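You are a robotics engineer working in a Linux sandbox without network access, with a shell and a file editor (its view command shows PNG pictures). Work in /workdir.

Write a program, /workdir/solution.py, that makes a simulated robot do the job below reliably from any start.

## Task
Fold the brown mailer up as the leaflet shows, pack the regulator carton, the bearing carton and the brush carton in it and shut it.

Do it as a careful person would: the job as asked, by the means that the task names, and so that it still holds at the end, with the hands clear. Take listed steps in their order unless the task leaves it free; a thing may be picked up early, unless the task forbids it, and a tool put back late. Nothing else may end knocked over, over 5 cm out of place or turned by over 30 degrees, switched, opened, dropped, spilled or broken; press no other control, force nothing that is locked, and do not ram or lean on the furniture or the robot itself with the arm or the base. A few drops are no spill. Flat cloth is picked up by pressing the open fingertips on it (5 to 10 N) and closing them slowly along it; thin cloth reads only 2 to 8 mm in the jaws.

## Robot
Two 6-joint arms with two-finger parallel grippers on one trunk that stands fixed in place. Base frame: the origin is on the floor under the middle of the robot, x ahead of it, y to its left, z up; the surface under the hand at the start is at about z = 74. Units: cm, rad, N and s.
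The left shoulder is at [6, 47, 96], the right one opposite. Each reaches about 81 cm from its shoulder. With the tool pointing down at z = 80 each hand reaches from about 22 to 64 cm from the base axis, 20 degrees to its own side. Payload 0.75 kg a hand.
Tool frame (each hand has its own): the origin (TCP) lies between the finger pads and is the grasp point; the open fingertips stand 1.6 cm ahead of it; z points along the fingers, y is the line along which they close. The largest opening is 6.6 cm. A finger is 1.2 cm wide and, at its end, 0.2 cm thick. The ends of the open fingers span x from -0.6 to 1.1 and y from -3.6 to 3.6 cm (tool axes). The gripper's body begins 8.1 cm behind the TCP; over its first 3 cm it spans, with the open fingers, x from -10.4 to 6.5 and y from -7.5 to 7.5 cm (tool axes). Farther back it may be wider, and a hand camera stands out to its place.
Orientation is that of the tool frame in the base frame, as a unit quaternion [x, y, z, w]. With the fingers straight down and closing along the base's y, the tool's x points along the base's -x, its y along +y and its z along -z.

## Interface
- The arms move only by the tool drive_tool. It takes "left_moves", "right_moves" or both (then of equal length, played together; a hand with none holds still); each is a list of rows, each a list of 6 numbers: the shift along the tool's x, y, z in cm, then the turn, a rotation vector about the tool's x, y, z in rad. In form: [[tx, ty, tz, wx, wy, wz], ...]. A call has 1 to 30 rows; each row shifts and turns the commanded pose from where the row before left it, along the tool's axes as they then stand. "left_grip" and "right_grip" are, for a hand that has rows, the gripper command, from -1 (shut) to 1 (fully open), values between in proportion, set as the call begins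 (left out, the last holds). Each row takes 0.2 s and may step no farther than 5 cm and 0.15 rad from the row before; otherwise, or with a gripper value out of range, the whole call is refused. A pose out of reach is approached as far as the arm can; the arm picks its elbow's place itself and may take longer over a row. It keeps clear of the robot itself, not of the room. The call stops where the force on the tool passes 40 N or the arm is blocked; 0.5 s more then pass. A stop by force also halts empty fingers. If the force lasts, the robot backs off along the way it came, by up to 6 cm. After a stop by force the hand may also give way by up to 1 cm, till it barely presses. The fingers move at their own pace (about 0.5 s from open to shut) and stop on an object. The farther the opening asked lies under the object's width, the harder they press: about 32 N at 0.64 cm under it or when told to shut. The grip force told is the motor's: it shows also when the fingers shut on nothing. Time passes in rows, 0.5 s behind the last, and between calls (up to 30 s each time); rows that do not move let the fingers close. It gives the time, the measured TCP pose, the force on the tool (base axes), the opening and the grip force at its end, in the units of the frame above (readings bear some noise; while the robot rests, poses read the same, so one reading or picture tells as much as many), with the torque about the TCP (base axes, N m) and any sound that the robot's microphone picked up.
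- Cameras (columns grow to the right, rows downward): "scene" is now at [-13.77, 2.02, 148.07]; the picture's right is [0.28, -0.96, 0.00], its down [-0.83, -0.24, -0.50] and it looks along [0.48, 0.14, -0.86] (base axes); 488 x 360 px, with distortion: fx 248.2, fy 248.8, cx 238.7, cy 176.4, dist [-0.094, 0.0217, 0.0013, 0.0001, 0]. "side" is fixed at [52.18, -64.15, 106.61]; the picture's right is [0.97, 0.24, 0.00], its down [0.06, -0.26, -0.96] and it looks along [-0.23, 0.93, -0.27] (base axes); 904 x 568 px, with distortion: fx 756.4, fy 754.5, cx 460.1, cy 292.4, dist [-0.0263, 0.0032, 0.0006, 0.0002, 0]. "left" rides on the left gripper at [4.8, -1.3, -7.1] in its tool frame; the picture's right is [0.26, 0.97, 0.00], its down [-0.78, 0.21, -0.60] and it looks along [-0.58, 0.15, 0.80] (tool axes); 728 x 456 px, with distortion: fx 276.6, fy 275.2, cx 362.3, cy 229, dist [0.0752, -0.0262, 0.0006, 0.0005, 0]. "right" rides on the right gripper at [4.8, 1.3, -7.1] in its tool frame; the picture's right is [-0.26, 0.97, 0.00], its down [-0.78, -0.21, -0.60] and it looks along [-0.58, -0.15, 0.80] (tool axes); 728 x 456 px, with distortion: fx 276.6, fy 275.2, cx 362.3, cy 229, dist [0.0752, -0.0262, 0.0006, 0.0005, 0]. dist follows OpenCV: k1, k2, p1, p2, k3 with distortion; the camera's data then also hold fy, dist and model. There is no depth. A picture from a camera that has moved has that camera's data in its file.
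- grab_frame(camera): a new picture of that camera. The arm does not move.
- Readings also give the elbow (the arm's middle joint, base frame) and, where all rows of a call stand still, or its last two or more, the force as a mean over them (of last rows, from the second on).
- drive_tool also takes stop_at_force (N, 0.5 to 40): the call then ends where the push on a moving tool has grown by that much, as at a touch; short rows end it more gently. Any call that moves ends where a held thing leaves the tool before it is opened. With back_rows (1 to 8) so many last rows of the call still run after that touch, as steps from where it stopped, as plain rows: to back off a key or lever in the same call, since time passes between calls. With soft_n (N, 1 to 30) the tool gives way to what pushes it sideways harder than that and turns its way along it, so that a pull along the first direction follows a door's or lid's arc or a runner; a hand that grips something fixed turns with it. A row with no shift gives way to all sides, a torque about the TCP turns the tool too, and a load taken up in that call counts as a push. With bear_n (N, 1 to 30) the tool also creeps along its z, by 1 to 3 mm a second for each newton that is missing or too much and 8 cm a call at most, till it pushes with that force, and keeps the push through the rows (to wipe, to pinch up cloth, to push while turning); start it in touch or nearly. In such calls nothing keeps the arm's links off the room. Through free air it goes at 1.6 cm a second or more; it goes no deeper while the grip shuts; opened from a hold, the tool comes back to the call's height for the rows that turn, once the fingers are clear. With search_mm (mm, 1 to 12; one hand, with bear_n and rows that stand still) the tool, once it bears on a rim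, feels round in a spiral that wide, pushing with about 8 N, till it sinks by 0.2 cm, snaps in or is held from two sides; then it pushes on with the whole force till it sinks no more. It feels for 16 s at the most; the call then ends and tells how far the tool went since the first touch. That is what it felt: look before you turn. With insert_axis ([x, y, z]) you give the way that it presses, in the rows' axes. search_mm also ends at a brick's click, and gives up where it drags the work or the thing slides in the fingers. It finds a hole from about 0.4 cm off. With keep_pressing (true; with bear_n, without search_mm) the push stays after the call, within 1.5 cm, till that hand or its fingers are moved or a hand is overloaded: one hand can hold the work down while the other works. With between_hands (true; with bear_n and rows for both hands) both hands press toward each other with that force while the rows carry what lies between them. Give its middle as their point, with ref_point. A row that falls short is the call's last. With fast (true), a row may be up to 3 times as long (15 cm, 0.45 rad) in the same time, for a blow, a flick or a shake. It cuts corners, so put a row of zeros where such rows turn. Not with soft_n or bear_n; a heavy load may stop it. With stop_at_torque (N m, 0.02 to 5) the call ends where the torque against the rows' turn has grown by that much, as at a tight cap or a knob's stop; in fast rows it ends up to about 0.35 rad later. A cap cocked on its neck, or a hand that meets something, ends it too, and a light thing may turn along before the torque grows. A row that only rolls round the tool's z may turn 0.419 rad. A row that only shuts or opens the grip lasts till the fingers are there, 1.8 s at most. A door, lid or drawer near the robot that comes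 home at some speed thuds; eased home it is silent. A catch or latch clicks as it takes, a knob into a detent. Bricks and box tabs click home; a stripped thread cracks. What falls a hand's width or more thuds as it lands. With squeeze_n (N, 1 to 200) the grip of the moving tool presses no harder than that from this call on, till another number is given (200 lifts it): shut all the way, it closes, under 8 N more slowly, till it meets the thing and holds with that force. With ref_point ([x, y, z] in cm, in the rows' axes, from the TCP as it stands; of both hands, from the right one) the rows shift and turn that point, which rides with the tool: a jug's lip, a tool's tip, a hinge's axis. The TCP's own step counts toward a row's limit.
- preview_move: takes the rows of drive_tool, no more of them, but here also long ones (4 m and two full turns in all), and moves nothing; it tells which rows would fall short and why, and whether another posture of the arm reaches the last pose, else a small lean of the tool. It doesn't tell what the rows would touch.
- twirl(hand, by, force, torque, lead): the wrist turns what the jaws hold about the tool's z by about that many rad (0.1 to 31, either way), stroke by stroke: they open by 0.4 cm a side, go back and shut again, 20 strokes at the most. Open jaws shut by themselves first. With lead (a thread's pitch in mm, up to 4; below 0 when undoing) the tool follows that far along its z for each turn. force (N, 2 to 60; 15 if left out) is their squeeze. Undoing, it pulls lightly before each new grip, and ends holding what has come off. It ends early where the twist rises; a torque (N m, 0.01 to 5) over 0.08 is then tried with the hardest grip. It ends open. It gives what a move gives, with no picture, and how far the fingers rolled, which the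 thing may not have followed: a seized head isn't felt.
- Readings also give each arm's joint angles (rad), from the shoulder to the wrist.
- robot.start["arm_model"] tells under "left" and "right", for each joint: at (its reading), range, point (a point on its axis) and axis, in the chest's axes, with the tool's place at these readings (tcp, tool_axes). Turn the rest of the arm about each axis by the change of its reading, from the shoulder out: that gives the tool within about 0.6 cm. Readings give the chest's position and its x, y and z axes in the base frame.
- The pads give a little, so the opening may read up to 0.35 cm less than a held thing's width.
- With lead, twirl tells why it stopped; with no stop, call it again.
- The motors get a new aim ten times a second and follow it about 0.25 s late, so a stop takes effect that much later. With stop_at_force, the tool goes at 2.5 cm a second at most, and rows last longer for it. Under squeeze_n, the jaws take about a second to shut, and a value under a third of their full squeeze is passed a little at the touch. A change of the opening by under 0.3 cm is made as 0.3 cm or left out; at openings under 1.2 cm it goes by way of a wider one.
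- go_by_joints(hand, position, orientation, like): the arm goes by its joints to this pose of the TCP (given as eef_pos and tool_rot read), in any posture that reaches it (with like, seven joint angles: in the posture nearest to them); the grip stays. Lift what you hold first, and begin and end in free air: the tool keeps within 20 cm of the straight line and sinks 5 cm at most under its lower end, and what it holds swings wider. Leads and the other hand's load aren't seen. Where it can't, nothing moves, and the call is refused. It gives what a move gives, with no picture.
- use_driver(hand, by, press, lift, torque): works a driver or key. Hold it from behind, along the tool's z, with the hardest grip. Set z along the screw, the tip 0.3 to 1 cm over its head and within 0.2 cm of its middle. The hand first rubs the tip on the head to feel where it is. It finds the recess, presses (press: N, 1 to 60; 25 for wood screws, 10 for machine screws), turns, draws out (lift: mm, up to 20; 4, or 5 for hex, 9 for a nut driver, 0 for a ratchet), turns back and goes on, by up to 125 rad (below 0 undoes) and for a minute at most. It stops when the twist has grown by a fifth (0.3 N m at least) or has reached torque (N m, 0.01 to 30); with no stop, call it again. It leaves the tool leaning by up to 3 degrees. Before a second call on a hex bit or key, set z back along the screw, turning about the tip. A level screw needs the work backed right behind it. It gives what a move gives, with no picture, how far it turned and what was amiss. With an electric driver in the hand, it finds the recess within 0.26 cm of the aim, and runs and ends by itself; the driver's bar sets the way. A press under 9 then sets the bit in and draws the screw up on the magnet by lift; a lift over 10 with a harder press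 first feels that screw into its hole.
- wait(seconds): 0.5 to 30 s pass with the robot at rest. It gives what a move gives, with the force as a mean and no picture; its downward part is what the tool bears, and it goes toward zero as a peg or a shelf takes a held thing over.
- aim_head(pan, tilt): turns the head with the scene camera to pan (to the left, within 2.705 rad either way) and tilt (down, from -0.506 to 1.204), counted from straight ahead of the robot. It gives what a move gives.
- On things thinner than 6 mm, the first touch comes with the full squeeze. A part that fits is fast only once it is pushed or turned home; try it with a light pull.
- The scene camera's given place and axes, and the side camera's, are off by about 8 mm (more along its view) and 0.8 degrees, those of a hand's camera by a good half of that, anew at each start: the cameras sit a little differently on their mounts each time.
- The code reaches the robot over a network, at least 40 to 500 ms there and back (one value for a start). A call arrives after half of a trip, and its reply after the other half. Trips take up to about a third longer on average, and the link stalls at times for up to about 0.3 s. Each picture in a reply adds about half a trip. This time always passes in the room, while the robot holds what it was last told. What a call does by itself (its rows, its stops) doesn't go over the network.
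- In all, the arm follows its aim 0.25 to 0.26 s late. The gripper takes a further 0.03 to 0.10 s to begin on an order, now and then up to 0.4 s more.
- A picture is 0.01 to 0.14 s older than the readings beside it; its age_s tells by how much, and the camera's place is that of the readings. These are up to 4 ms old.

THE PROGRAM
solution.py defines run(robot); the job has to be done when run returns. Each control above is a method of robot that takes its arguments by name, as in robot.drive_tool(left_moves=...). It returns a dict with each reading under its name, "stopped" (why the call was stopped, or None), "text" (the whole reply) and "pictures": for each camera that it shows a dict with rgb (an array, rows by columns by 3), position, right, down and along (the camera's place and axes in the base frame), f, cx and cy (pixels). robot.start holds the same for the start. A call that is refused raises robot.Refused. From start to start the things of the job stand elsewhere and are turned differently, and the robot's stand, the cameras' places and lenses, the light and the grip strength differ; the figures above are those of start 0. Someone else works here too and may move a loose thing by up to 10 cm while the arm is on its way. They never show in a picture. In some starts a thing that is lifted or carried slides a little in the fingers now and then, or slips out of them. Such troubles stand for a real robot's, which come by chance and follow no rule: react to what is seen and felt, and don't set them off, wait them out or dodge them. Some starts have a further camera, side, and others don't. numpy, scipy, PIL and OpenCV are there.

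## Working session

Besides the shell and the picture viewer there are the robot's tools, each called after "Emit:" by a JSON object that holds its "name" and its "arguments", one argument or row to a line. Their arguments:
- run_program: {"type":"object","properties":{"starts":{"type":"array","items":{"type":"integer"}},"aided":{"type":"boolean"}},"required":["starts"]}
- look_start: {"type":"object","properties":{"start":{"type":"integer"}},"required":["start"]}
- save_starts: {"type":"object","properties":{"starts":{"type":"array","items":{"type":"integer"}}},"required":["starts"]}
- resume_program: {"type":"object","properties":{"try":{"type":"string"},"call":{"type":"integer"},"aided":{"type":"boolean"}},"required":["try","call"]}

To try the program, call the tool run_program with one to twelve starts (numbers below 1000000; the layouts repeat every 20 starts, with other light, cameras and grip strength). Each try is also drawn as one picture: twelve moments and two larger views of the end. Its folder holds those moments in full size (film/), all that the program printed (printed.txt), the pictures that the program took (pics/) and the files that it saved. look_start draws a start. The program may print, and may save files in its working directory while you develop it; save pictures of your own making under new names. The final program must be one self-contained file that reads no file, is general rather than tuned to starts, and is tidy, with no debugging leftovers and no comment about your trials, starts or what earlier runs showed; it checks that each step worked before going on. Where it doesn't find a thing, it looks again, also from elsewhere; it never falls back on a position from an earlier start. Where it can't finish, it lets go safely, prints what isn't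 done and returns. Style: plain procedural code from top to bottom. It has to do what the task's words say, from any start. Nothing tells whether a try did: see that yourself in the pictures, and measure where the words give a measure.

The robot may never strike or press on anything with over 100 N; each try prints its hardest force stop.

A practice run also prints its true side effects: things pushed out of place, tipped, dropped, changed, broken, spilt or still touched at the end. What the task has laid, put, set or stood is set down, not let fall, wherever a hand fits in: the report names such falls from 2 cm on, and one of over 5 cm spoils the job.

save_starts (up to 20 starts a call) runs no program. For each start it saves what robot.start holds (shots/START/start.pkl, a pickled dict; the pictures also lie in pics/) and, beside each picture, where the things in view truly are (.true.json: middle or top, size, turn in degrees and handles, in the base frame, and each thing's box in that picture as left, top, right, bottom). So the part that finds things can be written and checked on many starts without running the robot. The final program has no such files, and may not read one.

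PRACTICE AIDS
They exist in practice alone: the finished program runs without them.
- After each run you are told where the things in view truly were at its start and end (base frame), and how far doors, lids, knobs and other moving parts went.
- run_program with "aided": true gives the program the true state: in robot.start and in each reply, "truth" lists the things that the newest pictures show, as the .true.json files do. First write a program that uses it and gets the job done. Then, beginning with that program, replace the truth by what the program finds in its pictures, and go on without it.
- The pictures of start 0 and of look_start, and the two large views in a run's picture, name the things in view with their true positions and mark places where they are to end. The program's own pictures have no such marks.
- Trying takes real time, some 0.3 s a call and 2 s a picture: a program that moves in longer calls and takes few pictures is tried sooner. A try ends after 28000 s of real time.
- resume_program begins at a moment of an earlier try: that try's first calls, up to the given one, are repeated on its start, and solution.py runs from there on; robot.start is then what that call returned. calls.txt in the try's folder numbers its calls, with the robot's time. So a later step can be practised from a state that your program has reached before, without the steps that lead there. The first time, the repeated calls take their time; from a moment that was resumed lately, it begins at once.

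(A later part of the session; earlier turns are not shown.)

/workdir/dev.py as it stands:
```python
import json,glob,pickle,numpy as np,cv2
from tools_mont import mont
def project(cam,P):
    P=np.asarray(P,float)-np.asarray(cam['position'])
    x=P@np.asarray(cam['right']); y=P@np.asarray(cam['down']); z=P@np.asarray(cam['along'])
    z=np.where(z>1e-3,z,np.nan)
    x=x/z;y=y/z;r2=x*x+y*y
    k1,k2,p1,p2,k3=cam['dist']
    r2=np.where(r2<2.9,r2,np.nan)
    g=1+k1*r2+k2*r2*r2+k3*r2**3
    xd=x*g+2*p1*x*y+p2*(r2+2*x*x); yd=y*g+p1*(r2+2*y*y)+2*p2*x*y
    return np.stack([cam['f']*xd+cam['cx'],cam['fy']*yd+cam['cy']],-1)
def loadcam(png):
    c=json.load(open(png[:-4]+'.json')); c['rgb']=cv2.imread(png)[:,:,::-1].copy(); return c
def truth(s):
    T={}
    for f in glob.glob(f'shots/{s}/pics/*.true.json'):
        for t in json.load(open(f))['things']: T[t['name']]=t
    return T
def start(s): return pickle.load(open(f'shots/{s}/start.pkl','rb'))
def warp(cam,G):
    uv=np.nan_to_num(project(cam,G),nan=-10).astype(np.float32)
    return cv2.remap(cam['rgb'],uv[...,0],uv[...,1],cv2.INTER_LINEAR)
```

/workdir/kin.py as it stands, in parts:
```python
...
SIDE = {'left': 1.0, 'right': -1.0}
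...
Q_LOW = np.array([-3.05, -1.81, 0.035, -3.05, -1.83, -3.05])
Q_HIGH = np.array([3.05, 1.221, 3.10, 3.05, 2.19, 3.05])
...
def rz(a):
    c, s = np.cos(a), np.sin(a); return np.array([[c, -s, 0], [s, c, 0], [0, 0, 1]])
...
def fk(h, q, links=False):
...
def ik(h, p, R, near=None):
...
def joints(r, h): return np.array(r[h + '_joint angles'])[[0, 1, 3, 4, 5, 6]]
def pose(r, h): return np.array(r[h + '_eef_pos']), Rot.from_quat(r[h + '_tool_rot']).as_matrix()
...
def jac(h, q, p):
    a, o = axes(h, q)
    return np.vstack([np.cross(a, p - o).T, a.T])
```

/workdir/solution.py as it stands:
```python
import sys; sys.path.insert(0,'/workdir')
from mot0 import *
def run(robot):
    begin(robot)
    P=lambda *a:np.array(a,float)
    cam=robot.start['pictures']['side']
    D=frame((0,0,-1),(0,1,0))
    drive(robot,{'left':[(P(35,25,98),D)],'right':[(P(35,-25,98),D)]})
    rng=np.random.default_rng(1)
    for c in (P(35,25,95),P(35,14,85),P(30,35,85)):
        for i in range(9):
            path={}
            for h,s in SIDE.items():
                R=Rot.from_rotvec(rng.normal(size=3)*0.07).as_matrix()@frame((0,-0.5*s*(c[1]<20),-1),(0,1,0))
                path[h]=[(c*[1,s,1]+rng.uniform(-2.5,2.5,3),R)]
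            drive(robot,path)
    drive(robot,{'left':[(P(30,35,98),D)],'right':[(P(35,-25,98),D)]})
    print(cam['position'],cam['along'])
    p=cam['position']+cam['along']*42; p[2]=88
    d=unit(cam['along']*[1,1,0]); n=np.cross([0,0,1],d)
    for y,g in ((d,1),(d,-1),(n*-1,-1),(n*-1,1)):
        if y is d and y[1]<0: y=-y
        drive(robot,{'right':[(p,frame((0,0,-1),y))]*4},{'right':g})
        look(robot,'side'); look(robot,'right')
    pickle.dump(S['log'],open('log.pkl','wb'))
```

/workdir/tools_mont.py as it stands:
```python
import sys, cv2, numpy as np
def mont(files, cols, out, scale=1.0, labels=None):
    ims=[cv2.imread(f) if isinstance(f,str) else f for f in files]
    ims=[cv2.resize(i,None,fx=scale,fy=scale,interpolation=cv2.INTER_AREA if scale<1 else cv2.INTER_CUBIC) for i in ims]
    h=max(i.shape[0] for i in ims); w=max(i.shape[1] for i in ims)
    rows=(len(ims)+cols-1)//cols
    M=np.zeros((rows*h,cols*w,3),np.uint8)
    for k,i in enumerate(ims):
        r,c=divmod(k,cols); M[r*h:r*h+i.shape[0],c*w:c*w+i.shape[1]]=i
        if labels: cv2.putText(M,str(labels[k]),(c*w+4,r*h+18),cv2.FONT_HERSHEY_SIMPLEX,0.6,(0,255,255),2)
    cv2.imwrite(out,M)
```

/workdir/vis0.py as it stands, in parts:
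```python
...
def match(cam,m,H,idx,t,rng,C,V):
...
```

View /workdir/tmp/a.png

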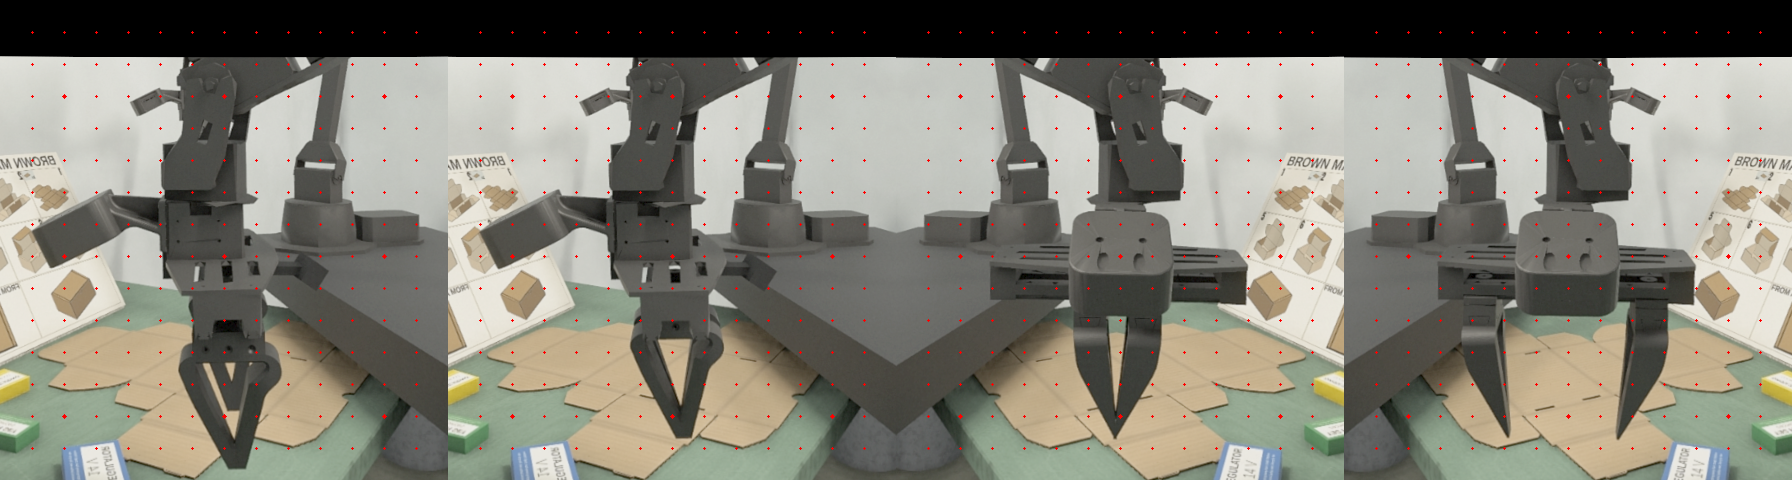

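```bash
cd /workdir; python3 - <<'E'
from dev import *
d=start(0)['pictures']
def ray(c,uv):
    K=np.array([[c['f'],0,c['cx']],[0,c['fy'],c['cy']],[0,0,1]]); x=cv2.undistortPoints(np.array([[uv]],float),K,np.array(c['dist']))[0,0]
    v=x[0]*c['right']+x[1]*c['down']+c['along']; return v/np.linalg.norm(v)
def tri(*obs):
    A=0;b=0
    for c,uv in obs:
        v=ray(c,uv); M=np.eye(3)-np.outer(v,v); A=A+M; b=b+M@c['position']
    return np.linalg.solve(A,b)
p=tri((d['side'],(440,218)),(d['scene'],(92,152))); print(p)
v=ray(d['side'],(440,253)); print(d['side']['position']+v*(p[1]-d['side']['position'][1])/v[1])
for s in range(20):
    T=truth(s)
    if 'mailer leaflet' in T: print(s,T['mailer leaflet'])
E
```

```text
[17.71080903 62.00077289 83.2434096 ]
[17.60526127 62.00077289 76.90431984]
6 {'name': 'mailer leaflet', 'centre': [64.5, 40.6, 87.3], 'size': [42.0, 19.3, 26.5], 'yaw': -53.0, 'tilt': 0, 'foot_top_z': [74.0, 100.5], 'box': [146, 99, 602, 463]}
18 {'name': 'mailer leaflet', 'centre': [64.1, 42.5, 87.3], 'size': [42.0, 19.3, 26.5], 'yaw': -45.0, 'tilt': 0, 'foot_top_z': [74.0, 100.5], 'box': [217, 78, 603, 436]}
```

```bash
cd /workdir
cat > mot.py <<'E'
import numpy as np, pickle, re
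from kin import *
S = {}
SLACK = np.array([0.002, 0.010, 0.009, 0.005, 0.006, 0.004])
def V(*a): return np.array(a, float)
def unit(v):
    v = np.asarray(v, float); return v / np.linalg.norm(v)
def frame(z, y):
    z = unit(z); y = np.asarray(y, float); y = unit(y - z * (y @ z))
    return np.column_stack([np.cross(y, z), y, z])
def note(*a):
    print(*[np.round(x, 2) if isinstance(x, (np.ndarray, float)) else x for x in a], file=S['file'], flush=True)
def keep(r):
    S['calls'] += 1
    if 'left_eef_pos' in r: S['r'] = {k: v for k, v in r.items() if k != 'pictures'}
    if 'truth' in r: S['truth'] = r['truth']
    return r
def mark(name):
    note('MARK', name, S['calls'], 't', S['r']['time'])
    pickle.dump({k: v for k, v in S.items() if k != 'file'}, open(f'mark_{name}.pkl', 'wb'))
def restore(path):
    S.update(pickle.load(open(path, 'rb'))); S['file'] = open('log.txt', 'w')
def begin(robot):
    S.update(calls=-1, file=open('log.txt', 'w')); keep(robot.start)
    S['cmd'] = {h: pose(robot.start, h) for h in SIDE}
    S['off'] = {h: np.zeros(6) for h in SIDE}
    S['lead'] = {h: np.zeros(6) for h in SIDE}
    S['aim'] = {h: q_now(h) for h in SIDE}
def q_now(h):
    q = joints(S['r'], h); e = ik(h, *pose(S['r'], h), q)
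    if e is not None and np.abs(e - q).max() < 0.01: q = e
    return q + S['off'][h]
def tip_of(h, q):
    p, R = fk(h, q); return p + 1.6 * R[:, 2], R
def tip(h): return tip_of(h, q_now(h))
def aim(h): return tip_of(h, S['aim'][h])
def between(a, b, t):
    w = Rot.from_matrix(a[1].T @ b[1]).as_rotvec()
    return a[0] + (b[0] - a[0]) * t, a[1] @ Rot.from_rotvec(w * t).as_matrix()
def steps(a, b, step, turn=0.125):
    return int(max(1, np.ceil(np.linalg.norm(b[0]-a[0]) / step), np.ceil(Rot.from_matrix(a[1].T @ b[1]).magnitude() / turn)))
def solve(h, t, near):
    q = ik(h, t[0] - 1.6 * t[1][:, 2], t[1], near)
    if q is None or (q - S['off'][h] < Q_LOW).any() or (q - S['off'][h] > Q_HIGH).any(): raise ValueError(f'{h} cannot reach {t[0].round(1)} {t[1][:,2].round(2)} {q}')
    return q
def move(robot, paths, grips={}, step=3.0, **opt):
    dense = {h: [aim(h)] for h in paths}
    for k in range(max(len(v) for v in paths.values())):
        ends = {h: (dense[h][-1], v[min(k, len(v)-1)]) for h, v in paths.items()}
        n = max(steps(a, b, step) for a, b in ends.values())
        for h, (a, b) in ends.items():
            dense[h] += [between(a, b, (i+1)/n) for i in range(n)]
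    plan = {}
    for h, v in dense.items():
        q, lead = S['aim'][h], S['lead'][h]; plan[h] = [(q, lead, S['cmd'][h])]
        for t in v[1:]:
            q2 = solve(h, t, q); lead = np.clip(lead + 4 * (q2 - q), -SLACK, SLACK); q = q2
            plan[h].append((q, lead, fk(h, q + lead - S['off'][h])))
    for i0 in range(0, len(v) - 1, 30):
        args = dict(opt)
        for h, v in plan.items():
            seg = [s[2] for s in v[i0:i0+31]]
            args[h+'_moves'] = [[round(float(x), 5) for x in (*(a[1].T @ (b[0]-a[0])), *Rot.from_matrix(a[1].T @ b[1]).as_rotvec())] for a, b in zip(seg, seg[1:])]
            S['aim'][h], S['lead'][h], S['cmd'][h] = v[i0 + len(seg) - 1]
            if h in grips: args[h+'_grip'] = grips[h]
        r = keep(robot.drive_tool(**args))
        extra = [l for l in r['text'].split('\n') if not re.match(r'left_|right_|chest|head|time|(left|right) joints', l)]
        for h in paths: note(S['calls'], h, 'aim', aim(h)[0], 'err', tip(h)[0] - aim(h)[0], 'F', r[h+'_contact_force'], 'w', r[h+'_grip_width'], *extra)
        if r['stopped'] or 'short by' in r['text']:
            for h in paths:
                S['aim'][h], S['cmd'][h], S['lead'][h] = q_now(h), pose(r, h), np.zeros(6)
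            return False
    return True
def jump(robot, h, t):
    q = solve(h, t, None); p, R = fk(h, q - S['off'][h])
    r = keep(robot.go_by_joints(hand=h, position=p.tolist(), orientation=Rot.from_matrix(R).as_quat().tolist(), like=np.insert(q, 2, 0).tolist()))
    S['aim'][h], S['cmd'][h], S['lead'][h] = q, (p, R), np.zeros(6)
    note(S['calls'], h, 'jump', t[0], 'err', tip(h)[0] - t[0], r['stopped'])
def look(robot, c):
    r = keep(robot.grab_frame(camera=c))
    return r['pictures'][c]
def angles(tag=''):
    T = {t['name']: t for t in S['truth']}
    m = T.get('brown mailer', {})
    note('  ANG', tag, m.get('centre'), m.get('yaw'), m.get('tilt'), {''.join(w[0] for w in n.split()[2:]): round(t['now']) for n, t in T.items() if 'now' in t})
def spy(robot, tag='', cams=('side',)):
    for c in cams: look(robot, c)
    angles(f"{tag}#{S['calls']}")
E
cat > solution.py <<'E'
import sys; sys.path.insert(0,'/workdir')
from mot import *
def run(robot):
    begin(robot)
    S['off']={'left':np.radians([0.3,-0.3,0.3,-0.4,-0.9,-0.6]),'right':np.radians([-1.5,0.7,-1,2.1,2.6,0.7])}
    B=rz(np.radians(-92.65)); C=V(35.5,1.3,74.0)
    W=lambda p,z,y:(C+B@V(*p),B@frame(z,y))
    D=frame((0,0,-1),(0,1,0))
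    jump(robot,'left',(V(35,12,92),D)); jump(robot,'right',(V(35,-25,90),D))
    hold=lambda z:W((-3,0,z),(0.6,0,-1),(0,1,0))
    push=lambda u,z,t=0.8:W((u,0,z),(-t,0,-1),(-1,0,0))
    move(robot,{'left':[hold(3)],'right':[push(25,3)]},{'left':-1,'right':-1})
    for z in (1,0.3,-0.3,-1):
        move(robot,{'left':[hold(z)],'right':[push(25,z)]},step=1)
    move(robot,{'right':[push(25,-0.3)]})
    mark('a')
    for u in (24,23,22.4):
        move(robot,{'right':[push(u,-0.3)]},step=0.5)
    spy(robot,'edge')
    arc=lambda a,r=13.8:push(8.82+r*np.cos(np.radians(a)),0.15+r*np.sin(np.radians(a)))
    move(robot,{'right':[arc(4),arc(8),arc(12)]},step=0.5); spy(robot,'12')
    move(robot,{'right':[arc(20,13),arc(30,11)]},step=1); spy(robot,'30')
    move(robot,{'right':[arc(45,9),arc(60,6),arc(75,6)]},step=1); spy(robot,'75')
    mark('b')
    move(robot,{'right':[arc(45,6),arc(20,10)]},step=1); spy(robot,'back')
    move(robot,{'right':[arc(45,6),arc(75,6),arc(95,6)]},step=1); spy(robot,'95')
    move(robot,{'right':[arc(45,6),arc(20,10)]},step=1); spy(robot,'back')
    keep(robot.wait(seconds=10)); spy(robot,'later')
E
```

```text
(no output)
```

Emit:
{"name": "run_program", "arguments": {
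  "starts": [10],
  "aided": true
}}

```text
start 10: the program ran to its end; ended at 41 s after 26 calls; force stops 4, the hardest at 49 N; side effects: none; picture: runs/005_start10/film.png
truly, at the start (base frame, cm): brown mailer middle [35.5, 1.3, 74.1], turned -93.0 degrees; regulator carton middle [36.8, -30.8, 75.0], turned 1.0 degrees; brown mailer inside top [35.9, 1.3, 74.3], turned -93.0 degrees; bearing carton middle [62.8, -21.8, 74.8], turned 87.0 degrees; brush carton middle [48.1, -28.0, 74.8], turned 67.0 degrees; brown mailer front wall middle [26.4, 1.7, 74.1], turned to -0.0 degrees (shut 90.0, open 0.0); brown mailer back wall middle [44.6, 0.9, 74.1], turned to -0.0 degrees (shut 90.0, open 0.0); brown mailer right outer wall middle [34.9, -10.9, 74.1], turned to -0.0 degrees (shut 90.0, open 0.0); brown mailer left outer wall middle [36.0, 13.6, 74.1], turned to -0.0 degrees (shut 90.0, open 0.0); large heat sink middle [39.2, -43.3, 75.4], turned -84.0 degrees; brown mailer right front ear middle [26.0, -9.3, 74.1], turned to -0.0 degrees (shut 90.0, open 0.0); brown mailer right back ear middle [43.9, -10.1, 74.1], turned to 0.0 degrees (shut 90.0, open 0.0); brown mailer left front ear middle [27.0, 12.7, 74.1], turned to -0.0 degrees (shut 90.0, open 0.0); lead frame middle [49.9, -44.6, 74.4], turned -98.0 degrees; brown mailer left back ear middle [44.9, 11.9, 74.1], turned to 0.0 degrees (shut 90.0, open 0.0); brown mailer right wall top middle [34.8, -14.7, 74.1], turned to 0.0 degrees (shut 90.0, open 0.0)
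truly, at the end (base frame, cm): brown mailer middle [35.5, 1.3, 74.1], turned -93.0 degrees; regulator carton middle [36.8, -30.8, 75.0], turned 1.0 degrees; brown mailer inside top [35.9, 1.3, 74.3], turned -93.0 degrees; bearing carton middle [62.8, -21.8, 74.8], turned 87.0 degrees; brush carton middle [48.1, -28.0, 74.8], turned 67.0 degrees; brown mailer right inner wall middle [34.6, -18.5, 74.1], turned to -0.0 degrees (shut 90.0, open 0.0); brown mailer right wall top middle [34.8, -14.7, 74.2], turned to -0.0 degrees (shut 90.0, open 0.0); brown mailer right outer wall middle [34.9, -11.0, 74.1], turned to 0.0 degrees (shut 90.0, open 0.0); brown mailer left outer wall middle [36.0, 13.6, 74.2], turned to 0.1 degrees (shut 90.0, open 0.0); brown mailer back wall middle [44.6, 0.9, 74.1], turned to -0.0 degrees (shut 90.0, open 0.0); brown mailer front wall middle [26.4, 1.7, 74.2], turned to 0.0 degrees (shut 90.0, open 0.0); brown mailer left back ear middle [44.9, 11.9, 74.2], turned to 0.0 degrees (shut 90.0, open 0.0); brown mailer left front ear middle [27.0, 12.7, 74.2], turned to 0.0 degrees (shut 90.0, open 0.0); brown mailer left wall top middle [36.2, 17.4, 74.2], turned to -0.0 degrees (shut 90.0, open 0.0); brown mailer right front ear middle [26.0, -9.3, 74.2], turned to 0.0 degrees (shut 90.0, open 0.0); brown mailer right back ear middle [43.9, -10.1, 74.2], turned to 0.0 degrees (shut 90.0, open 0.0)
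truly, parts that move: brown mailer front wall turns from 90 (shut) to 0 (open) degrees: -0 at the start, -0 to -0 on the way, 0 at the end; brown mailer back wall turns from 90 (shut) to 0 (open) degrees: -0 at the start, -0 to -0 on the way, -0 at the end; brown mailer right outer wall turns from 90 (shut) to 0 (open) degrees: -0 at the start, -0 to -0 on the way, 0 at the end; brown mailer left outer wall turns from 90 (shut) to 0 (open) degrees: -0 at the start, -0 to 0.1 on the way, 0.1 at the end; brown mailer right front ear turns from 90 (shut) to 0 (open) degrees: -0 at the start, -0 to -0 on the way, 0 at the end; brown mailer right back ear turns from 90 (shut) to 0 (open) degrees: 0 at the start, 0 to 0 on the way, 0 at the end; brown mailer left front ear turns from 90 (shut) to 0 (open) degrees: -0 at the start, -0 to -0 on the way, 0 at the end; brown mailer left back ear turns from 90 (shut) to 0 (open) degrees: 0 at the start, 0 to 0 on the way, 0 at the end
```

```bash
cd /workdir; cat > show.py <<'E'
import sys,glob,os,cv2
from tools_mont import mont
# usage: show.py [run-glob] cam cols scale [x0 y0 x1 y1] ; newest run by default
a=sys.argv[1:]
d=sorted(glob.glob('runs/'+(a[0] if a[0]!='-' else '')+'*'))[-1]
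fs=[f for f in sorted(glob.glob(d+'/pics/*.png')) if any(f.endswith('_'+c+'.png') for c in a[1].split(',')) and not os.path.basename(f).startswith('000')]
sel=os.environ.get('SEL')
if sel: fs=eval('fs['+sel+']') if ':' in sel else [f for f in fs if int(os.path.basename(f).split('_')[0]) in eval('['+sel+']')]
ims=[cv2.imread(f) for f in fs]
if len(a)>4: x0,y0,x1,y1=map(int,a[4:8]); ims=[i[y0:y1,x0:x1] for i in ims]
mont(ims,int(a[2]),'tmp/a.png',scale=float(a[3]),labels=[os.path.basename(f)[:-4] for f in fs]); print(d,len(fs))
E
cat $(ls -d runs/* | tail -1)/log.txt; python3 show.py - side 3 1 200 100 750 480
```

```text
1 left jump [35. 12. 92.] err [-0.15  0.1  -1.45] None
2 right jump [ 35. -25.  90.] err [-0.13 -0.08 -0.21] None
3 left aim [35.64  4.3  77.  ] err [-0.5   0.23 -0.89] F [-2.4, 2.5, 1.5] w 0.0
3 right aim [ 34.34 -23.67  77.  ] err [-0.68 -0.07 -0.54] F [-0.4, 1.2, 1.8] w 0.0
4 left aim [35.64  4.3  75.  ] err [-0.17  0.1  -0.08] F [-6.1, 8.7, 15.6] w 0.0
4 right aim [ 34.34 -23.67  75.  ] err [-0.3  -0.12 -0.38] F [-3.0, -1.5, 2.6] w 0.0
5 left aim [35.64  4.3  74.3 ] err [-0.09 -0.04  0.6 ] F [-10.3, 13.9, 23.3] w 0.0
5 right aim [ 34.34 -23.67  74.3 ] err [-0.26 -0.12 -0.36] F [-3.1, -2.5, 3.8] w 0.0
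6 left aim [35.64  4.3  73.7 ] err [ 0.11 -0.24  1.17] F [-12.2, 17.3, 31.0] w 0.0
6 right aim [ 34.34 -23.67  73.7 ] err [-0.2  -0.14  0.2 ] F [-13.8, -12.2, 26.5] w 0.0
7 left aim [35.64  4.3  73.  ] err [ 0.35 -0.46  1.94] F [1.1, -1.1, 2.2] w 0.97 stops so far: 1, the hardest at 41 N stopped in row 1 (left hand): the force on the tool passed its limit at 41 N (the readings are from after the stop); the commanded pose is now the measured one
7 right aim [ 34.34 -23.67  73.  ] err [-0.23 -0.1   0.96] F [-2.6, -3.1, 8.5] w 0.0 stops so far: 1, the hardest at 41 N stopped in row 1 (left hand): the force on the tool passed its limit at 41 N (the readings are from after the stop); the commanded pose is now the measured one
8 right aim [ 34.34 -23.67  73.7 ] err [-0.19 -0.1   0.25] F [-15.4, -14.8, 27.2] w 0.0 stops so far: 1, the hardest at 41 N
MARK a 8 t 10.8
9 right aim [ 34.39 -22.67  73.7 ] err [-0.27 -1.09  0.27] F [-1.8, 0.2, 4.2] w 0.0 stops so far: 2, the hardest at 46 N stopped in row 3 (right hand): the force on the tool passed its limit at 46 N (the readings are from after the stop); the commanded pose is now the measured one
10 right aim [ 34.44 -21.68  73.7 ] err [ 0.06 -1.79  0.27] F [1.2, 1.1, 1.2] w 0.0 stops so far: 3, the hardest at 46 N stopped in row 5 (right hand): the force on the tool passed its limit at 42 N (the readings are from after the stop); the commanded pose is now the measured one
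11 right aim [ 34.46 -21.08  73.7 ] err [ 0.06 -2.32  0.27] F [-0.5, 1.1, 1.1] w 0.0 stops so far: 4, the hardest at 49 N stopped in row 5 (right hand): the force on the tool passed its limit at 49 N (the readings are from after the stop); the commanded pose is now the measured one
  ANG edge#12 [35.5, 1.3, 74.1] -93.0 0 {'riw': 0, 'low': 0, 'rwt': 0, 'bw': 0, 'fw': 0, 'lbe': 0, 'lfe': 0, 'lwt': 0, 'row': 0, 'liw': 0, 'rbe': 0}
13 right aim [ 34.47 -20.99  77.02] err [-0.13 -0.16 -0.29] F [0.0, 0.9, -3.3] w 0.0 stops so far: 4, the hardest at 49 N
  ANG 12#14 [35.5, 1.3, 74.1] -93.0 0 {'riw': 0, 'rwt': 0, 'low': 0, 'bw': 0, 'fw': 0, 'lbe': 0, 'row': 0, 'lfe': 0, 'lwt': 0, 'rfe': 0, 'rbe': 0}
15 right aim [ 34.65 -17.03  79.65] err [-0.06 -0.14 -0.39] F [-0.2, -0.6, -2.5] w 0.0 stops so far: 4, the hardest at 49 N
  ANG 30#16 [35.5, 1.3, 74.1] -93.0 0 {'riw': 0, 'rwt': 0, 'low': 0, 'row': 0, 'bw': 0, 'fw': 0, 'lbe': 0, 'lfe': 0, 'lwt': 0, 'rfe': 0, 'rbe': 0}
17 right aim [35.02 -9.06 79.95] err [ 0.1  -0.26 -0.33] F [-0.7, -0.9, 2.7] w 0.0 stops so far: 4, the hardest at 49 N
  ANG 75#18 [35.5, 1.3, 74.1] -93.0 0 {'row': 0, 'rwt': 0, 'low': 0, 'bw': 0, 'fw': 0, 'riw': 0, 'rbe': 0, 'rfe': 0, 'lbe': 0, 'lfe': 0, 'lwt': 0}
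MARK b 18 t 21.7
19 right aim [ 34.66 -16.9   77.57] err [-0.16 -0.19 -0.38] F [1.7, 0.1, -2.5] w 0.0 stops so far: 4, the hardest at 49 N
  ANG back#20 [35.5, 1.3, 74.1] -93.0 0 {'riw': 0, 'rwt': 0, 'row': 0, 'low': 0, 'bw': 0, 'fw': 0, 'lbe': 0, 'lfe': 0, 'lwt': 0, 'rfe': 0, 'rbe': 0}
21 right aim [35.12 -6.99 80.13] err [ 0.12 -0.25 -0.28] F [-2.3, -2.3, 1.6] w 0.0 stops so far: 4, the hardest at 49 N
  ANG 95#22 [35.5, 1.3, 74.1] -93.0 0 {'row': 0, 'low': 0, 'rwt': 0, 'bw': 0, 'fw': 0, 'rbe': 0, 'rfe': 0, 'lbe': 0, 'lfe': 0, 'riw': 0, 'lwt': 0}
23 right aim [ 34.66 -16.9   77.57] err [-0.31 -0.07 -0.31] F [2.0, 1.3, -4.2] w 0.0 stops so far: 4, the hardest at 49 N
  ANG back#24 [35.5, 1.3, 74.1] -93.0 0 {'riw': 0, 'rwt': 0, 'row': 0, 'low': 0, 'bw': 0, 'fw': 0, 'lbe': 0, 'lfe': 0, 'lwt': 0, 'rfe': 0, 'rbe': 0}
  ANG later#26 [35.5, 1.3, 74.1] -93.0 0 {'riw': 0, 'rwt': 0, 'row': 0, 'low': 0, 'bw': 0, 'fw': 0, 'lbe': 0, 'lfe': 0, 'lwt': 0, 'rfe': 0, 'rbe': 0}
runs/005_start10 8
```

View /workdir/tmp/a.png

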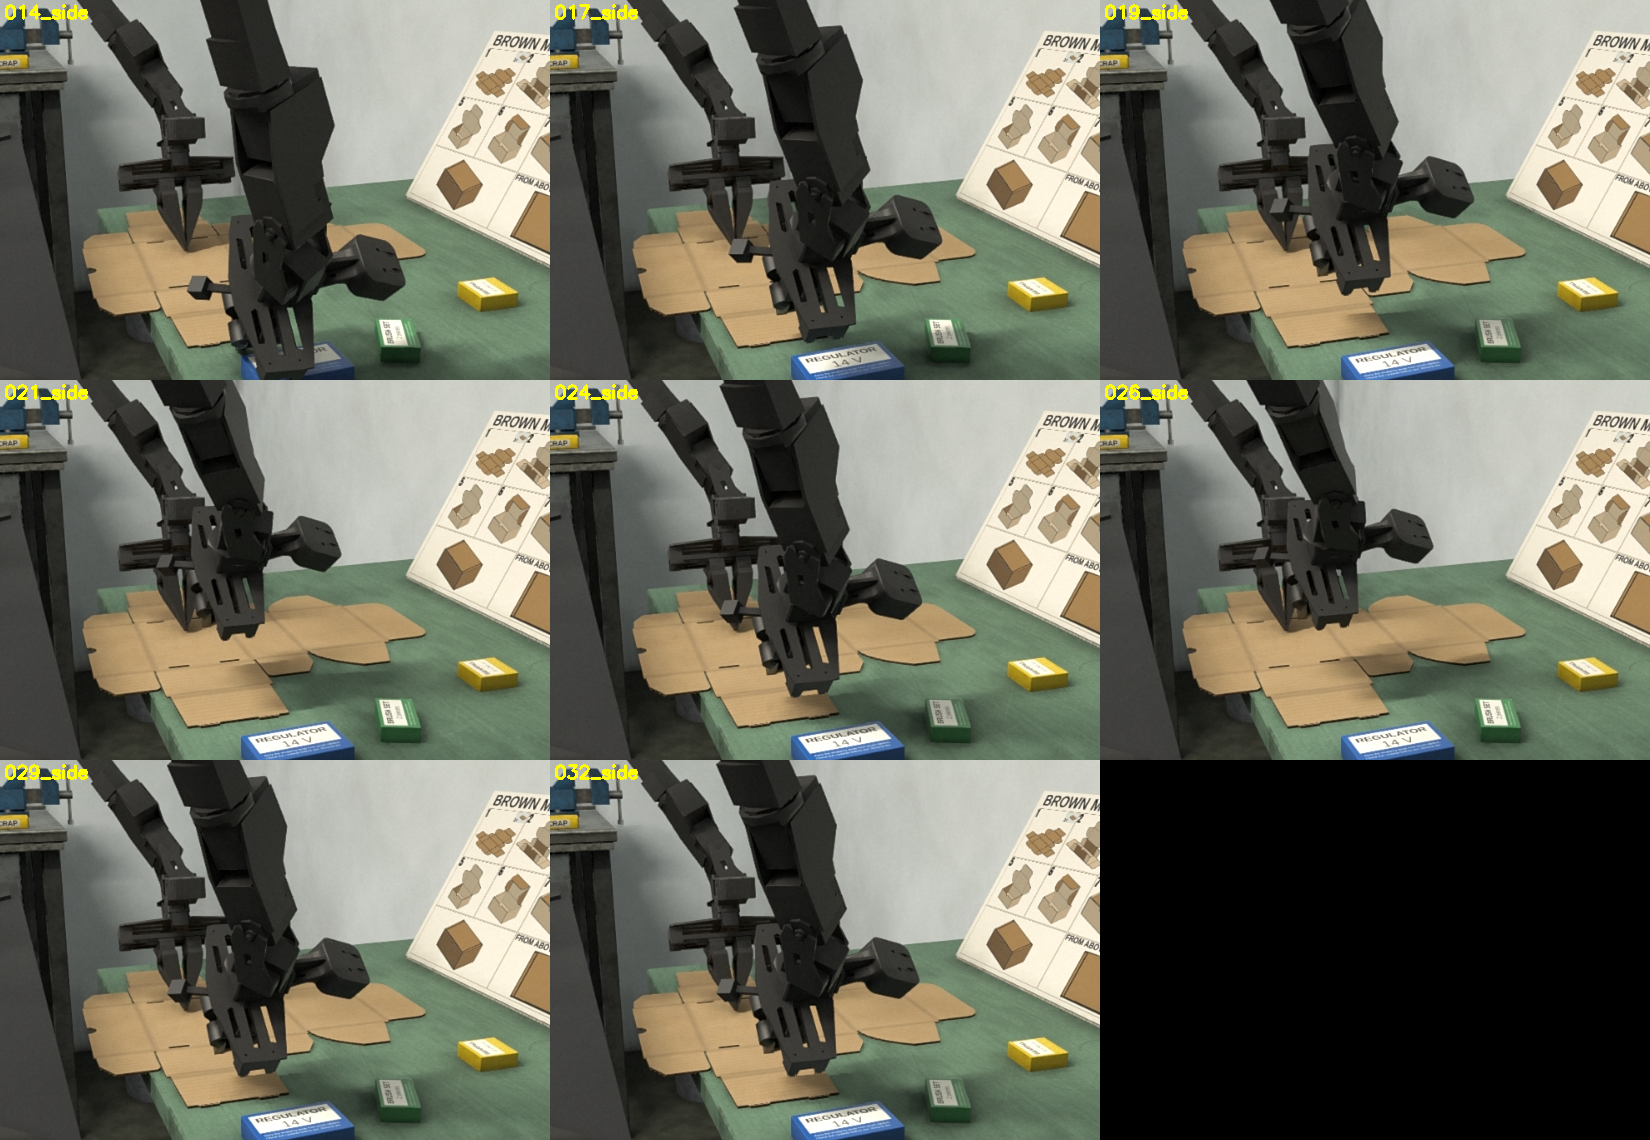

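```bash
cd /workdir; python3 - <<'E'
import re
s=open('mot.py').read()
s=s.replace("def move(robot, paths, grips={}, step=3.0, **opt):","def move(robot, paths, grips={}, step=3.0, free=False, **opt):")
s=s.replace("""        if r['stopped'] or 'short by' in r['text']:""","""        S['log'].append((dict(S['cmd']), S['r']))
        if r['stopped'] or 'short by' in r['text']:""")
s=s.replace("""            return False
    return True""","""            return False
    if free:
        for h in paths:
            S['cmd'][h] = between(S['cmd'][h], fk(h, q_now(h) - S['off'][h] + S['lead'][h]), 0.7)
    return True""")
s=s.replace("S.update(calls=-1,","S.update(log=[], calls=-1,")
open('mot.py','w').write(s)
E
cat > solution.py <<'E'
import sys; sys.path.insert(0,'/workdir')
from mot import *
def run(robot):
    begin(robot)
    S['off']={'left':np.radians([0.3,-0.3,0.3,-0.4,-0.9,-0.6]),'right':np.radians([-1.5,0.7,-1,2.1,2.6,0.7])}
    B=rz(np.radians(-92.65)); C=V(35.5,1.3,74.0)
    W=lambda p,z,y:(C+B@V(*p),B@frame(z,y))
    D=frame((0,0,-1),(0,1,0))
    move(robot,{'left':[(V(35,12,92),D)],'right':[(V(35,-25,90),D)]},{'left':-1,'right':-1},free=True)
    hold=lambda z,u=0,v=0:W((-3+u,v,z),(0.6,0,-1),(-1,0,0))
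    push=lambda u,z,v=0:W((u,v,z),(-0.3,0,-1),(-1,0,0))
    for z in (6,4,2,1):
        move(robot,{'left':[hold(z)],'right':[push(25,z-0.3)]},free=True)
    for z in (0.6,0.3,0,-0.3,-0.6):
        move(robot,{'left':[hold(z)],'right':[push(25,z-0.3)]},step=1)
    for u,v in ((0,0.7),(0,1.4),(0,0),(0,-0.7),(0,-1.4),(0,0),(0.3,0),(-0.3,0),(-0.6,0),(0,0)):
        move(robot,{'left':[hold(-0.6,u,v)],'right':[push(25-u,-0.9,v)]},step=1)
    for z in (-0.3,0,0.3,0.6,1,2):
        move(robot,{'left':[hold(z)],'right':[push(25,z-0.3)]},step=1)
    mark('a')
E
```

```text
(no output)
```

Emit:
{"name": "run_program", "arguments": {
  "starts": [10],
  "aided": true
}}

```text
start 10: the program ran to its end; ended at 24 s after 26 calls; force stops 4, the hardest at 46 N; side effects: none; picture: runs/006_start10/film.png
truly, at the start (base frame, cm): brown mailer middle [35.5, 1.3, 74.1], turned -93.0 degrees; regulator carton middle [36.8, -30.8, 75.0], turned 1.0 degrees; brown mailer inside top [35.9, 1.3, 74.3], turned -93.0 degrees; bearing carton middle [62.8, -21.8, 74.8], turned 87.0 degrees; brush carton middle [48.1, -28.0, 74.8], turned 67.0 degrees; brown mailer front wall middle [26.4, 1.7, 74.1], turned to -0.0 degrees (shut 90.0, open 0.0); brown mailer back wall middle [44.6, 0.9, 74.1], turned to -0.0 degrees (shut 90.0, open 0.0); brown mailer right outer wall middle [34.9, -10.9, 74.1], turned to -0.0 degrees (shut 90.0, open 0.0); brown mailer left outer wall middle [36.0, 13.6, 74.1], turned to -0.0 degrees (shut 90.0, open 0.0); large heat sink middle [39.2, -43.3, 75.4], turned -84.0 degrees; brown mailer right front ear middle [26.0, -9.3, 74.1], turned to -0.0 degrees (shut 90.0, open 0.0); brown mailer right back ear middle [43.9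, -10.1, 74.1], turned to 0.0 degrees (shut 90.0, open 0.0); brown mailer left front ear middle [27.0, 12.7, 74.1], turned to -0.0 degrees (shut 90.0, open 0.0); lead frame middle [49.9, -44.6, 74.4], turned -98.0 degrees; brown mailer left back ear middle [44.9, 11.9, 74.1], turned to 0.0 degrees (shut 90.0, open 0.0); brown mailer right wall top middle [34.8, -14.7, 74.1], turned to 0.0 degrees (shut 90.0, open 0.0)
truly, at the end (base frame, cm): brown mailer middle [35.4, 1.4, 74.1], turned -93.0 degrees; regulator carton middle [36.8, -30.8, 75.0], turned 1.0 degrees; brown mailer inside top [35.8, 1.4, 74.3], turned -93.0 degrees; bearing carton middle [62.8, -21.8, 74.8], turned 87.0 degrees; brush carton middle [48.1, -28.0, 74.8], turned 67.0 degrees; brown mailer right inner wall middle [34.5, -18.4, 74.2], turned to -0.0 degrees (shut 90.0, open 0.0); brown mailer left outer wall middle [36.0, 13.7, 74.2], turned to 0.1 degrees (shut 90.0, open 0.0); brown mailer front wall middle [26.3, 1.8, 74.2], turned to 0.0 degrees (shut 90.0, open 0.0); brown mailer right wall top middle [34.7, -14.7, 74.2], turned to -0.0 degrees (shut 90.0, open 0.0); brown mailer back wall middle [44.5, 1.0, 74.1], turned to -0.0 degrees (shut 90.0, open 0.0); brown mailer left front ear middle [26.9, 12.8, 74.2], turned to 0.0 degrees (shut 90.0, open 0.0); brown mailer left back ear middle [44.8, 12.0, 74.2], turned to 0.0 degrees (shut 90.0, open 0.0); brown mailer left wall top middle [36.1, 17.5, 74.2], turned to -0.0 degrees (shut 90.0, open 0.0); brown mailer right outer wall middle [34.8, -10.9, 74.2], turned to 0.0 degrees (shut 90.0, open 0.0); brown mailer left inner wall middle [36.3, 21.2, 74.2], turned to -0.0 degrees (shut 90.0, open 0.0); brown mailer right back ear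 middle [43.9, -10.0, 74.2], turned to 0.0 degrees (shut 90.0, open 0.0)
truly, parts that move: brown mailer front wall turns from 90 (shut) to 0 (open) degrees: -0 at the start, -0 to -0 on the way, 0 at the end; brown mailer back wall turns from 90 (shut) to 0 (open) degrees: -0 at the start, -0 to -0 on the way, -0 at the end; brown mailer right outer wall turns from 90 (shut) to 0 (open) degrees: -0 at the start, -0 to -0 on the way, 0 at the end; brown mailer left outer wall turns from 90 (shut) to 0 (open) degrees: -0 at the start, -0 to 0.1 on the way, 0.1 at the end; brown mailer right front ear turns from 90 (shut) to 0 (open) degrees: -0 at the start, -0 to -0 on the way, -0 at the end; brown mailer right back ear turns from 90 (shut) to 0 (open) degrees: 0 at the start, 0 to 0 on the way, 0 at the end; brown mailer left front ear turns from 90 (shut) to 0 (open) degrees: -0 at the start, -0 to -0 on the way, 0 at the end; brown mailer left back ear turns from 90 (shut) to 0 (open) degrees: 0 at the start, 0 to 0 on the way, 0 at the end
```

```bash
cd /workdir; d=$(ls -d runs/* | tail -1); cut -c1-110 $d/log.txt | sort -s -k2,2 | cut -d' ' -f1,3-; python3 - <<E
from dev import *
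from kin import *
np.set_printoptions(linewidth=200,suppress=True)
L=pickle.load(open('$d/mark_a.pkl','rb'))['log']
for h in SIDE:
    E=[];F=[]
    for cmd,r in L[6:-3]:
        q=ik(h,*pose(r,h),joints(r,h)); qc=ik(h,*cmd[h],q)
        E.append(qc-q); F.append(-jac(h,q,pose(r,h)[0]).T@np.r_[np.array(r[h+'_contact_force'])/100,r[h+'_moment']])
    E=np.array(E);F=np.array(F)
    print(h,[(np.polyfit(E[:,j],F[:,j],1).round(1).tolist(),np.corrcoef(E[:,j],F[:,j])[0,1].round(2).item()) for j in range(6)])
E
```

```text
MARK 26 t 23.9
1 aim [35. 12. 92.] err [ 0.13  0.1  -0.25] F [3.6, -4.1, 0.0] w 0.0
2 aim [35.64  4.3  80.  ] err [-0.1   0.12  0.37] F [0.0, -0.1, 1.3] w 0.0
3 aim [35.64  4.3  78.  ] err [0.04 0.04 0.03] F [0.3, 0.0, 1.2] w 0.0
4 aim [35.64  4.3  76.  ] err [-0.1  -0.05  0.06] F [-0.7, 0.5, 2.1] w 0.0
5 aim [35.64  4.3  75.  ] err [ 0.04 -0.14 -0.05] F [-3.0, 2.4, 2.9] w 0.0
6 aim [35.64  4.3  74.6 ] err [ 0.31 -0.29  0.32] F [-1.1, 0.5, 1.4] w 0.0
7 aim [35.64  4.3  74.3 ] err [ 0.32 -0.24  0.27] F [-0.7, 2.1, 2.2] w 0.0
8 aim [35.64  4.3  74.  ] err [ 0.38 -0.28  0.48] F [-2.1, 4.6, 6.4] w 0.0
9 aim [35.64  4.3  73.7 ] err [ 0.41 -0.31  0.75] F [-6.3, 8.6, 13.9] w 0.0
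10 aim [35.64  4.3  73.4 ] err [ 0.53 -0.48  1.06] F [-7.3, 10.5, 16.9] w 0.0
11 aim [36.34  4.26 73.4 ] err [-0.13 -0.54  1.08] F [0.7, -0.4, 4.5] w 0.0 stops so far: 1, the hardest 
12 aim [37.04  4.23 73.4 ] err [-0.71 -0.67  1.08] F [0.0, -0.5, 4.9] w 0.0 stops so far: 2, the hardest 
13 aim [35.64  4.3  73.4 ] err [ 0.68 -0.71  1.1 ] F [-0.4, 0.4, 2.3] w 0.0 stops so far: 3, the hardest 
14 aim [34.94  4.33 73.4 ] err [ 1.27 -0.53  1.09] F [6.8, -8.1, 10.7] w 0.0 stops so far: 3, the hardest
15 aim [34.24  4.36 73.4 ] err [ 1.35 -0.04  1.13] F [6.6, -4.3, 5.0] w 0.0 stops so far: 3, the hardest 
16 aim [35.64  4.3  73.4 ] err [ 0.12 -0.22  1.07] F [-8.2, 11.4, 19.3] w 0.0 stops so far: 3, the hardes
17 aim [35.62  4.   73.4 ] err [ 0.38 -0.27  1.08] F [-7.8, 12.9, 20.4] w 0.0 stops so far: 3, the hardes
18 aim [35.65  4.6  73.4 ] err [ 0.34 -0.96  1.15] F [1.2, -1.8, 0.4] w 0.0 stops so far: 4, the hardest 
19 aim [35.67  4.9  73.4 ] err [ 0.31 -1.07  1.11] F [3.6, -9.5, 10.4] w 0.0 stops so far: 4, the hardest
20 aim [35.64  4.3  73.4 ] err [ 0.34 -0.48  1.07] F [-4.7, 7.1, 14.6] w 0.0 stops so far: 4, the hardest
21 aim [35.64  4.3  73.7 ] err [ 0.32 -0.47  0.8 ] F [1.7, -4.4, 3.0] w 0.0 stops so far: 4, the hardest 
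22 aim [35.64  4.3  74.  ] err [ 0.19 -0.35  0.52] F [3.8, -4.6, 1.8] w 0.0 stops so far: 4, the hardest 
23 aim [35.64  4.3  74.3 ] err [ 0.09 -0.16  0.21] F [3.5, -4.0, 0.5] w 0.0 stops so far: 4, the hardest 
24 aim [35.64  4.3  74.6 ] err [-0.03 -0.02 -0.08] F [4.0, -4.4, -0.3] w 0.0 stops so far: 4, the hardest
25 aim [35.64  4.3  75.  ] err [-0.28  0.2  -0.49] F [3.1, -3.7, -2.3] w 0.0 stops so far: 4, the hardest
26 aim [35.64  4.3  76.  ] err [-0.39  0.27 -0.67] F [2.9, -3.3, -3.6] w 0.0 stops so far: 4, the hardest
1 aim [ 35. -25.  90.] err [ 0.13 -0.09 -0.18] F [0.1, 0.8, 1.9] w 0.0
2 aim [ 34.34 -23.67  79.7 ] err [-0.02  0.08  0.15] F [0.0, 0.5, 1.4] w 0.0
3 aim [ 34.34 -23.67  77.7 ] err [-0.   -0.04  0.02] F [1.0, 0.6, 2.8] w 0.0
4 aim [ 34.34 -23.67  75.7 ] err [-0.04  0.06  0.05] F [1.0, 0.9, 1.8] w 0.0
5 aim [ 34.34 -23.67  74.7 ] err [-0.16 -0.16 -0.06] F [-0.5, -1.6, 2.4] w 0.0
6 aim [ 34.34 -23.67  74.3 ] err [ 0.05 -0.21 -0.1 ] F [-0.1, -1.5, 0.9] w 0.0
7 aim [ 34.34 -23.67  74.  ] err [ 0.03 -0.25 -0.14] F [-2.8, -2.7, 3.6] w 0.0
8 aim [ 34.34 -23.67  73.7 ] err [ 0.06 -0.23  0.14] F [-7.7, -8.2, 14.8] w 0.0
9 aim [ 34.34 -23.67  73.4 ] err [ 0.09 -0.24  0.43] F [-12.6, -11.2, 24.9] w 0.0
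10 aim [ 34.34 -23.67  73.1 ] err [ 0.07 -0.22  0.69] F [-15.8, -14.4, 32.5] w 0.0
11 aim [ 35.04 -23.71  73.1 ] err [-0.64  0.34  0.9 ] F [0.4, 2.4, 7.1] w 0.93 stops so far: 1, the hard
12 aim [ 35.74 -23.74  73.1 ] err [-1.19 -0.06  0.77] F [-1.4, -3.4, 9.2] w 0.01 stops so far: 2, the ha
13 aim [ 34.34 -23.67  73.1 ] err [ 0.21 -0.1   0.77] F [-1.6, -2.6, 6.9] w 0.0 stops so far: 3, the har
14 aim [ 33.64 -23.64  73.1 ] err [ 0.92 -0.12  0.75] F [0.3, -4.3, 24.5] w 0.0 stops so far: 3, the har
15 aim [ 32.95 -23.61  73.1 ] err [ 1.53 -0.19  0.8 ] F [9.1, 1.9, 4.4] w 0.0 stops so far: 3, the harde
16 aim [ 34.34 -23.67  73.1 ] err [ 0.18 -0.11  0.73] F [-11.2, -12.0, 29.7] w 0.03 stops so far: 3, the
17 aim [ 34.36 -23.37  73.1 ] err [ 0.17 -0.4   0.72] F [-15.2, -15.3, 33.3] w 0.07 stops so far: 3, the
18 aim [ 34.33 -23.97  73.1 ] err [0.15 0.17 0.77] F [-3.1, -2.6, 8.6] w 0.0 stops so far: 4, the hardes
19 aim [ 34.32 -24.27  73.1 ] err [0.19 0.45 0.72] F [-6.1, -3.6, 31.7] w 0.0 stops so far: 4, the harde
20 aim [ 34.34 -23.67  73.1 ] err [ 0.2  -0.11  0.73] F [-15.8, -14.0, 34.0] w 0.04 stops so far: 4, the
21 aim [ 34.34 -23.67  73.4 ] err [ 0.17 -0.06  0.48] F [-5.8, -8.4, 13.5] w 0.09 stops so far: 4, the h
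22 aim [ 34.34 -23.67  73.7 ] err [ 0.23 -0.04  0.19] F [0.3, -0.4, -1.2] w 0.0 stops so far: 4, the har
23 aim [ 34.34 -23.67  74.  ] err [ 0.2  -0.05 -0.09] F [2.3, 0.6, -2.5] w 0.0 stops so far: 4, the hard
24 aim [ 34.34 -23.67  74.3 ] err [ 0.14 -0.01 -0.25] F [2.0, 1.5, -4.1] w 0.0 stops so far: 4, the hard
25 aim [ 34.34 -23.67  74.7 ] err [ 0.07 -0.05 -0.16] F [2.0, 1.4, -3.9] w 0.0 stops so far: 4, the hard
26 aim [ 34.34 -23.67  75.7 ] err [-0.   -0.08 -0.24] F [2.2, 2.6, -3.5] w 0.0 stops so far: 4, the hard
left [([50.1, 0.1], 0.75), ([101.0, 2.2], 0.53), ([75.5, 1.3], 0.51), ([3.6, -0.3], 0.11), ([50.3, -0.1], 0.51), ([0.6, -0.0], 0.24)]
right [([38.4, 0.2], 0.75), ([115.5, 1.8], 0.62), ([64.5, -0.4], 0.38), ([7.7, 0.0], 0.4), ([44.8, -0.6], 0.41), ([0.1, -0.0], 0.03)]
```

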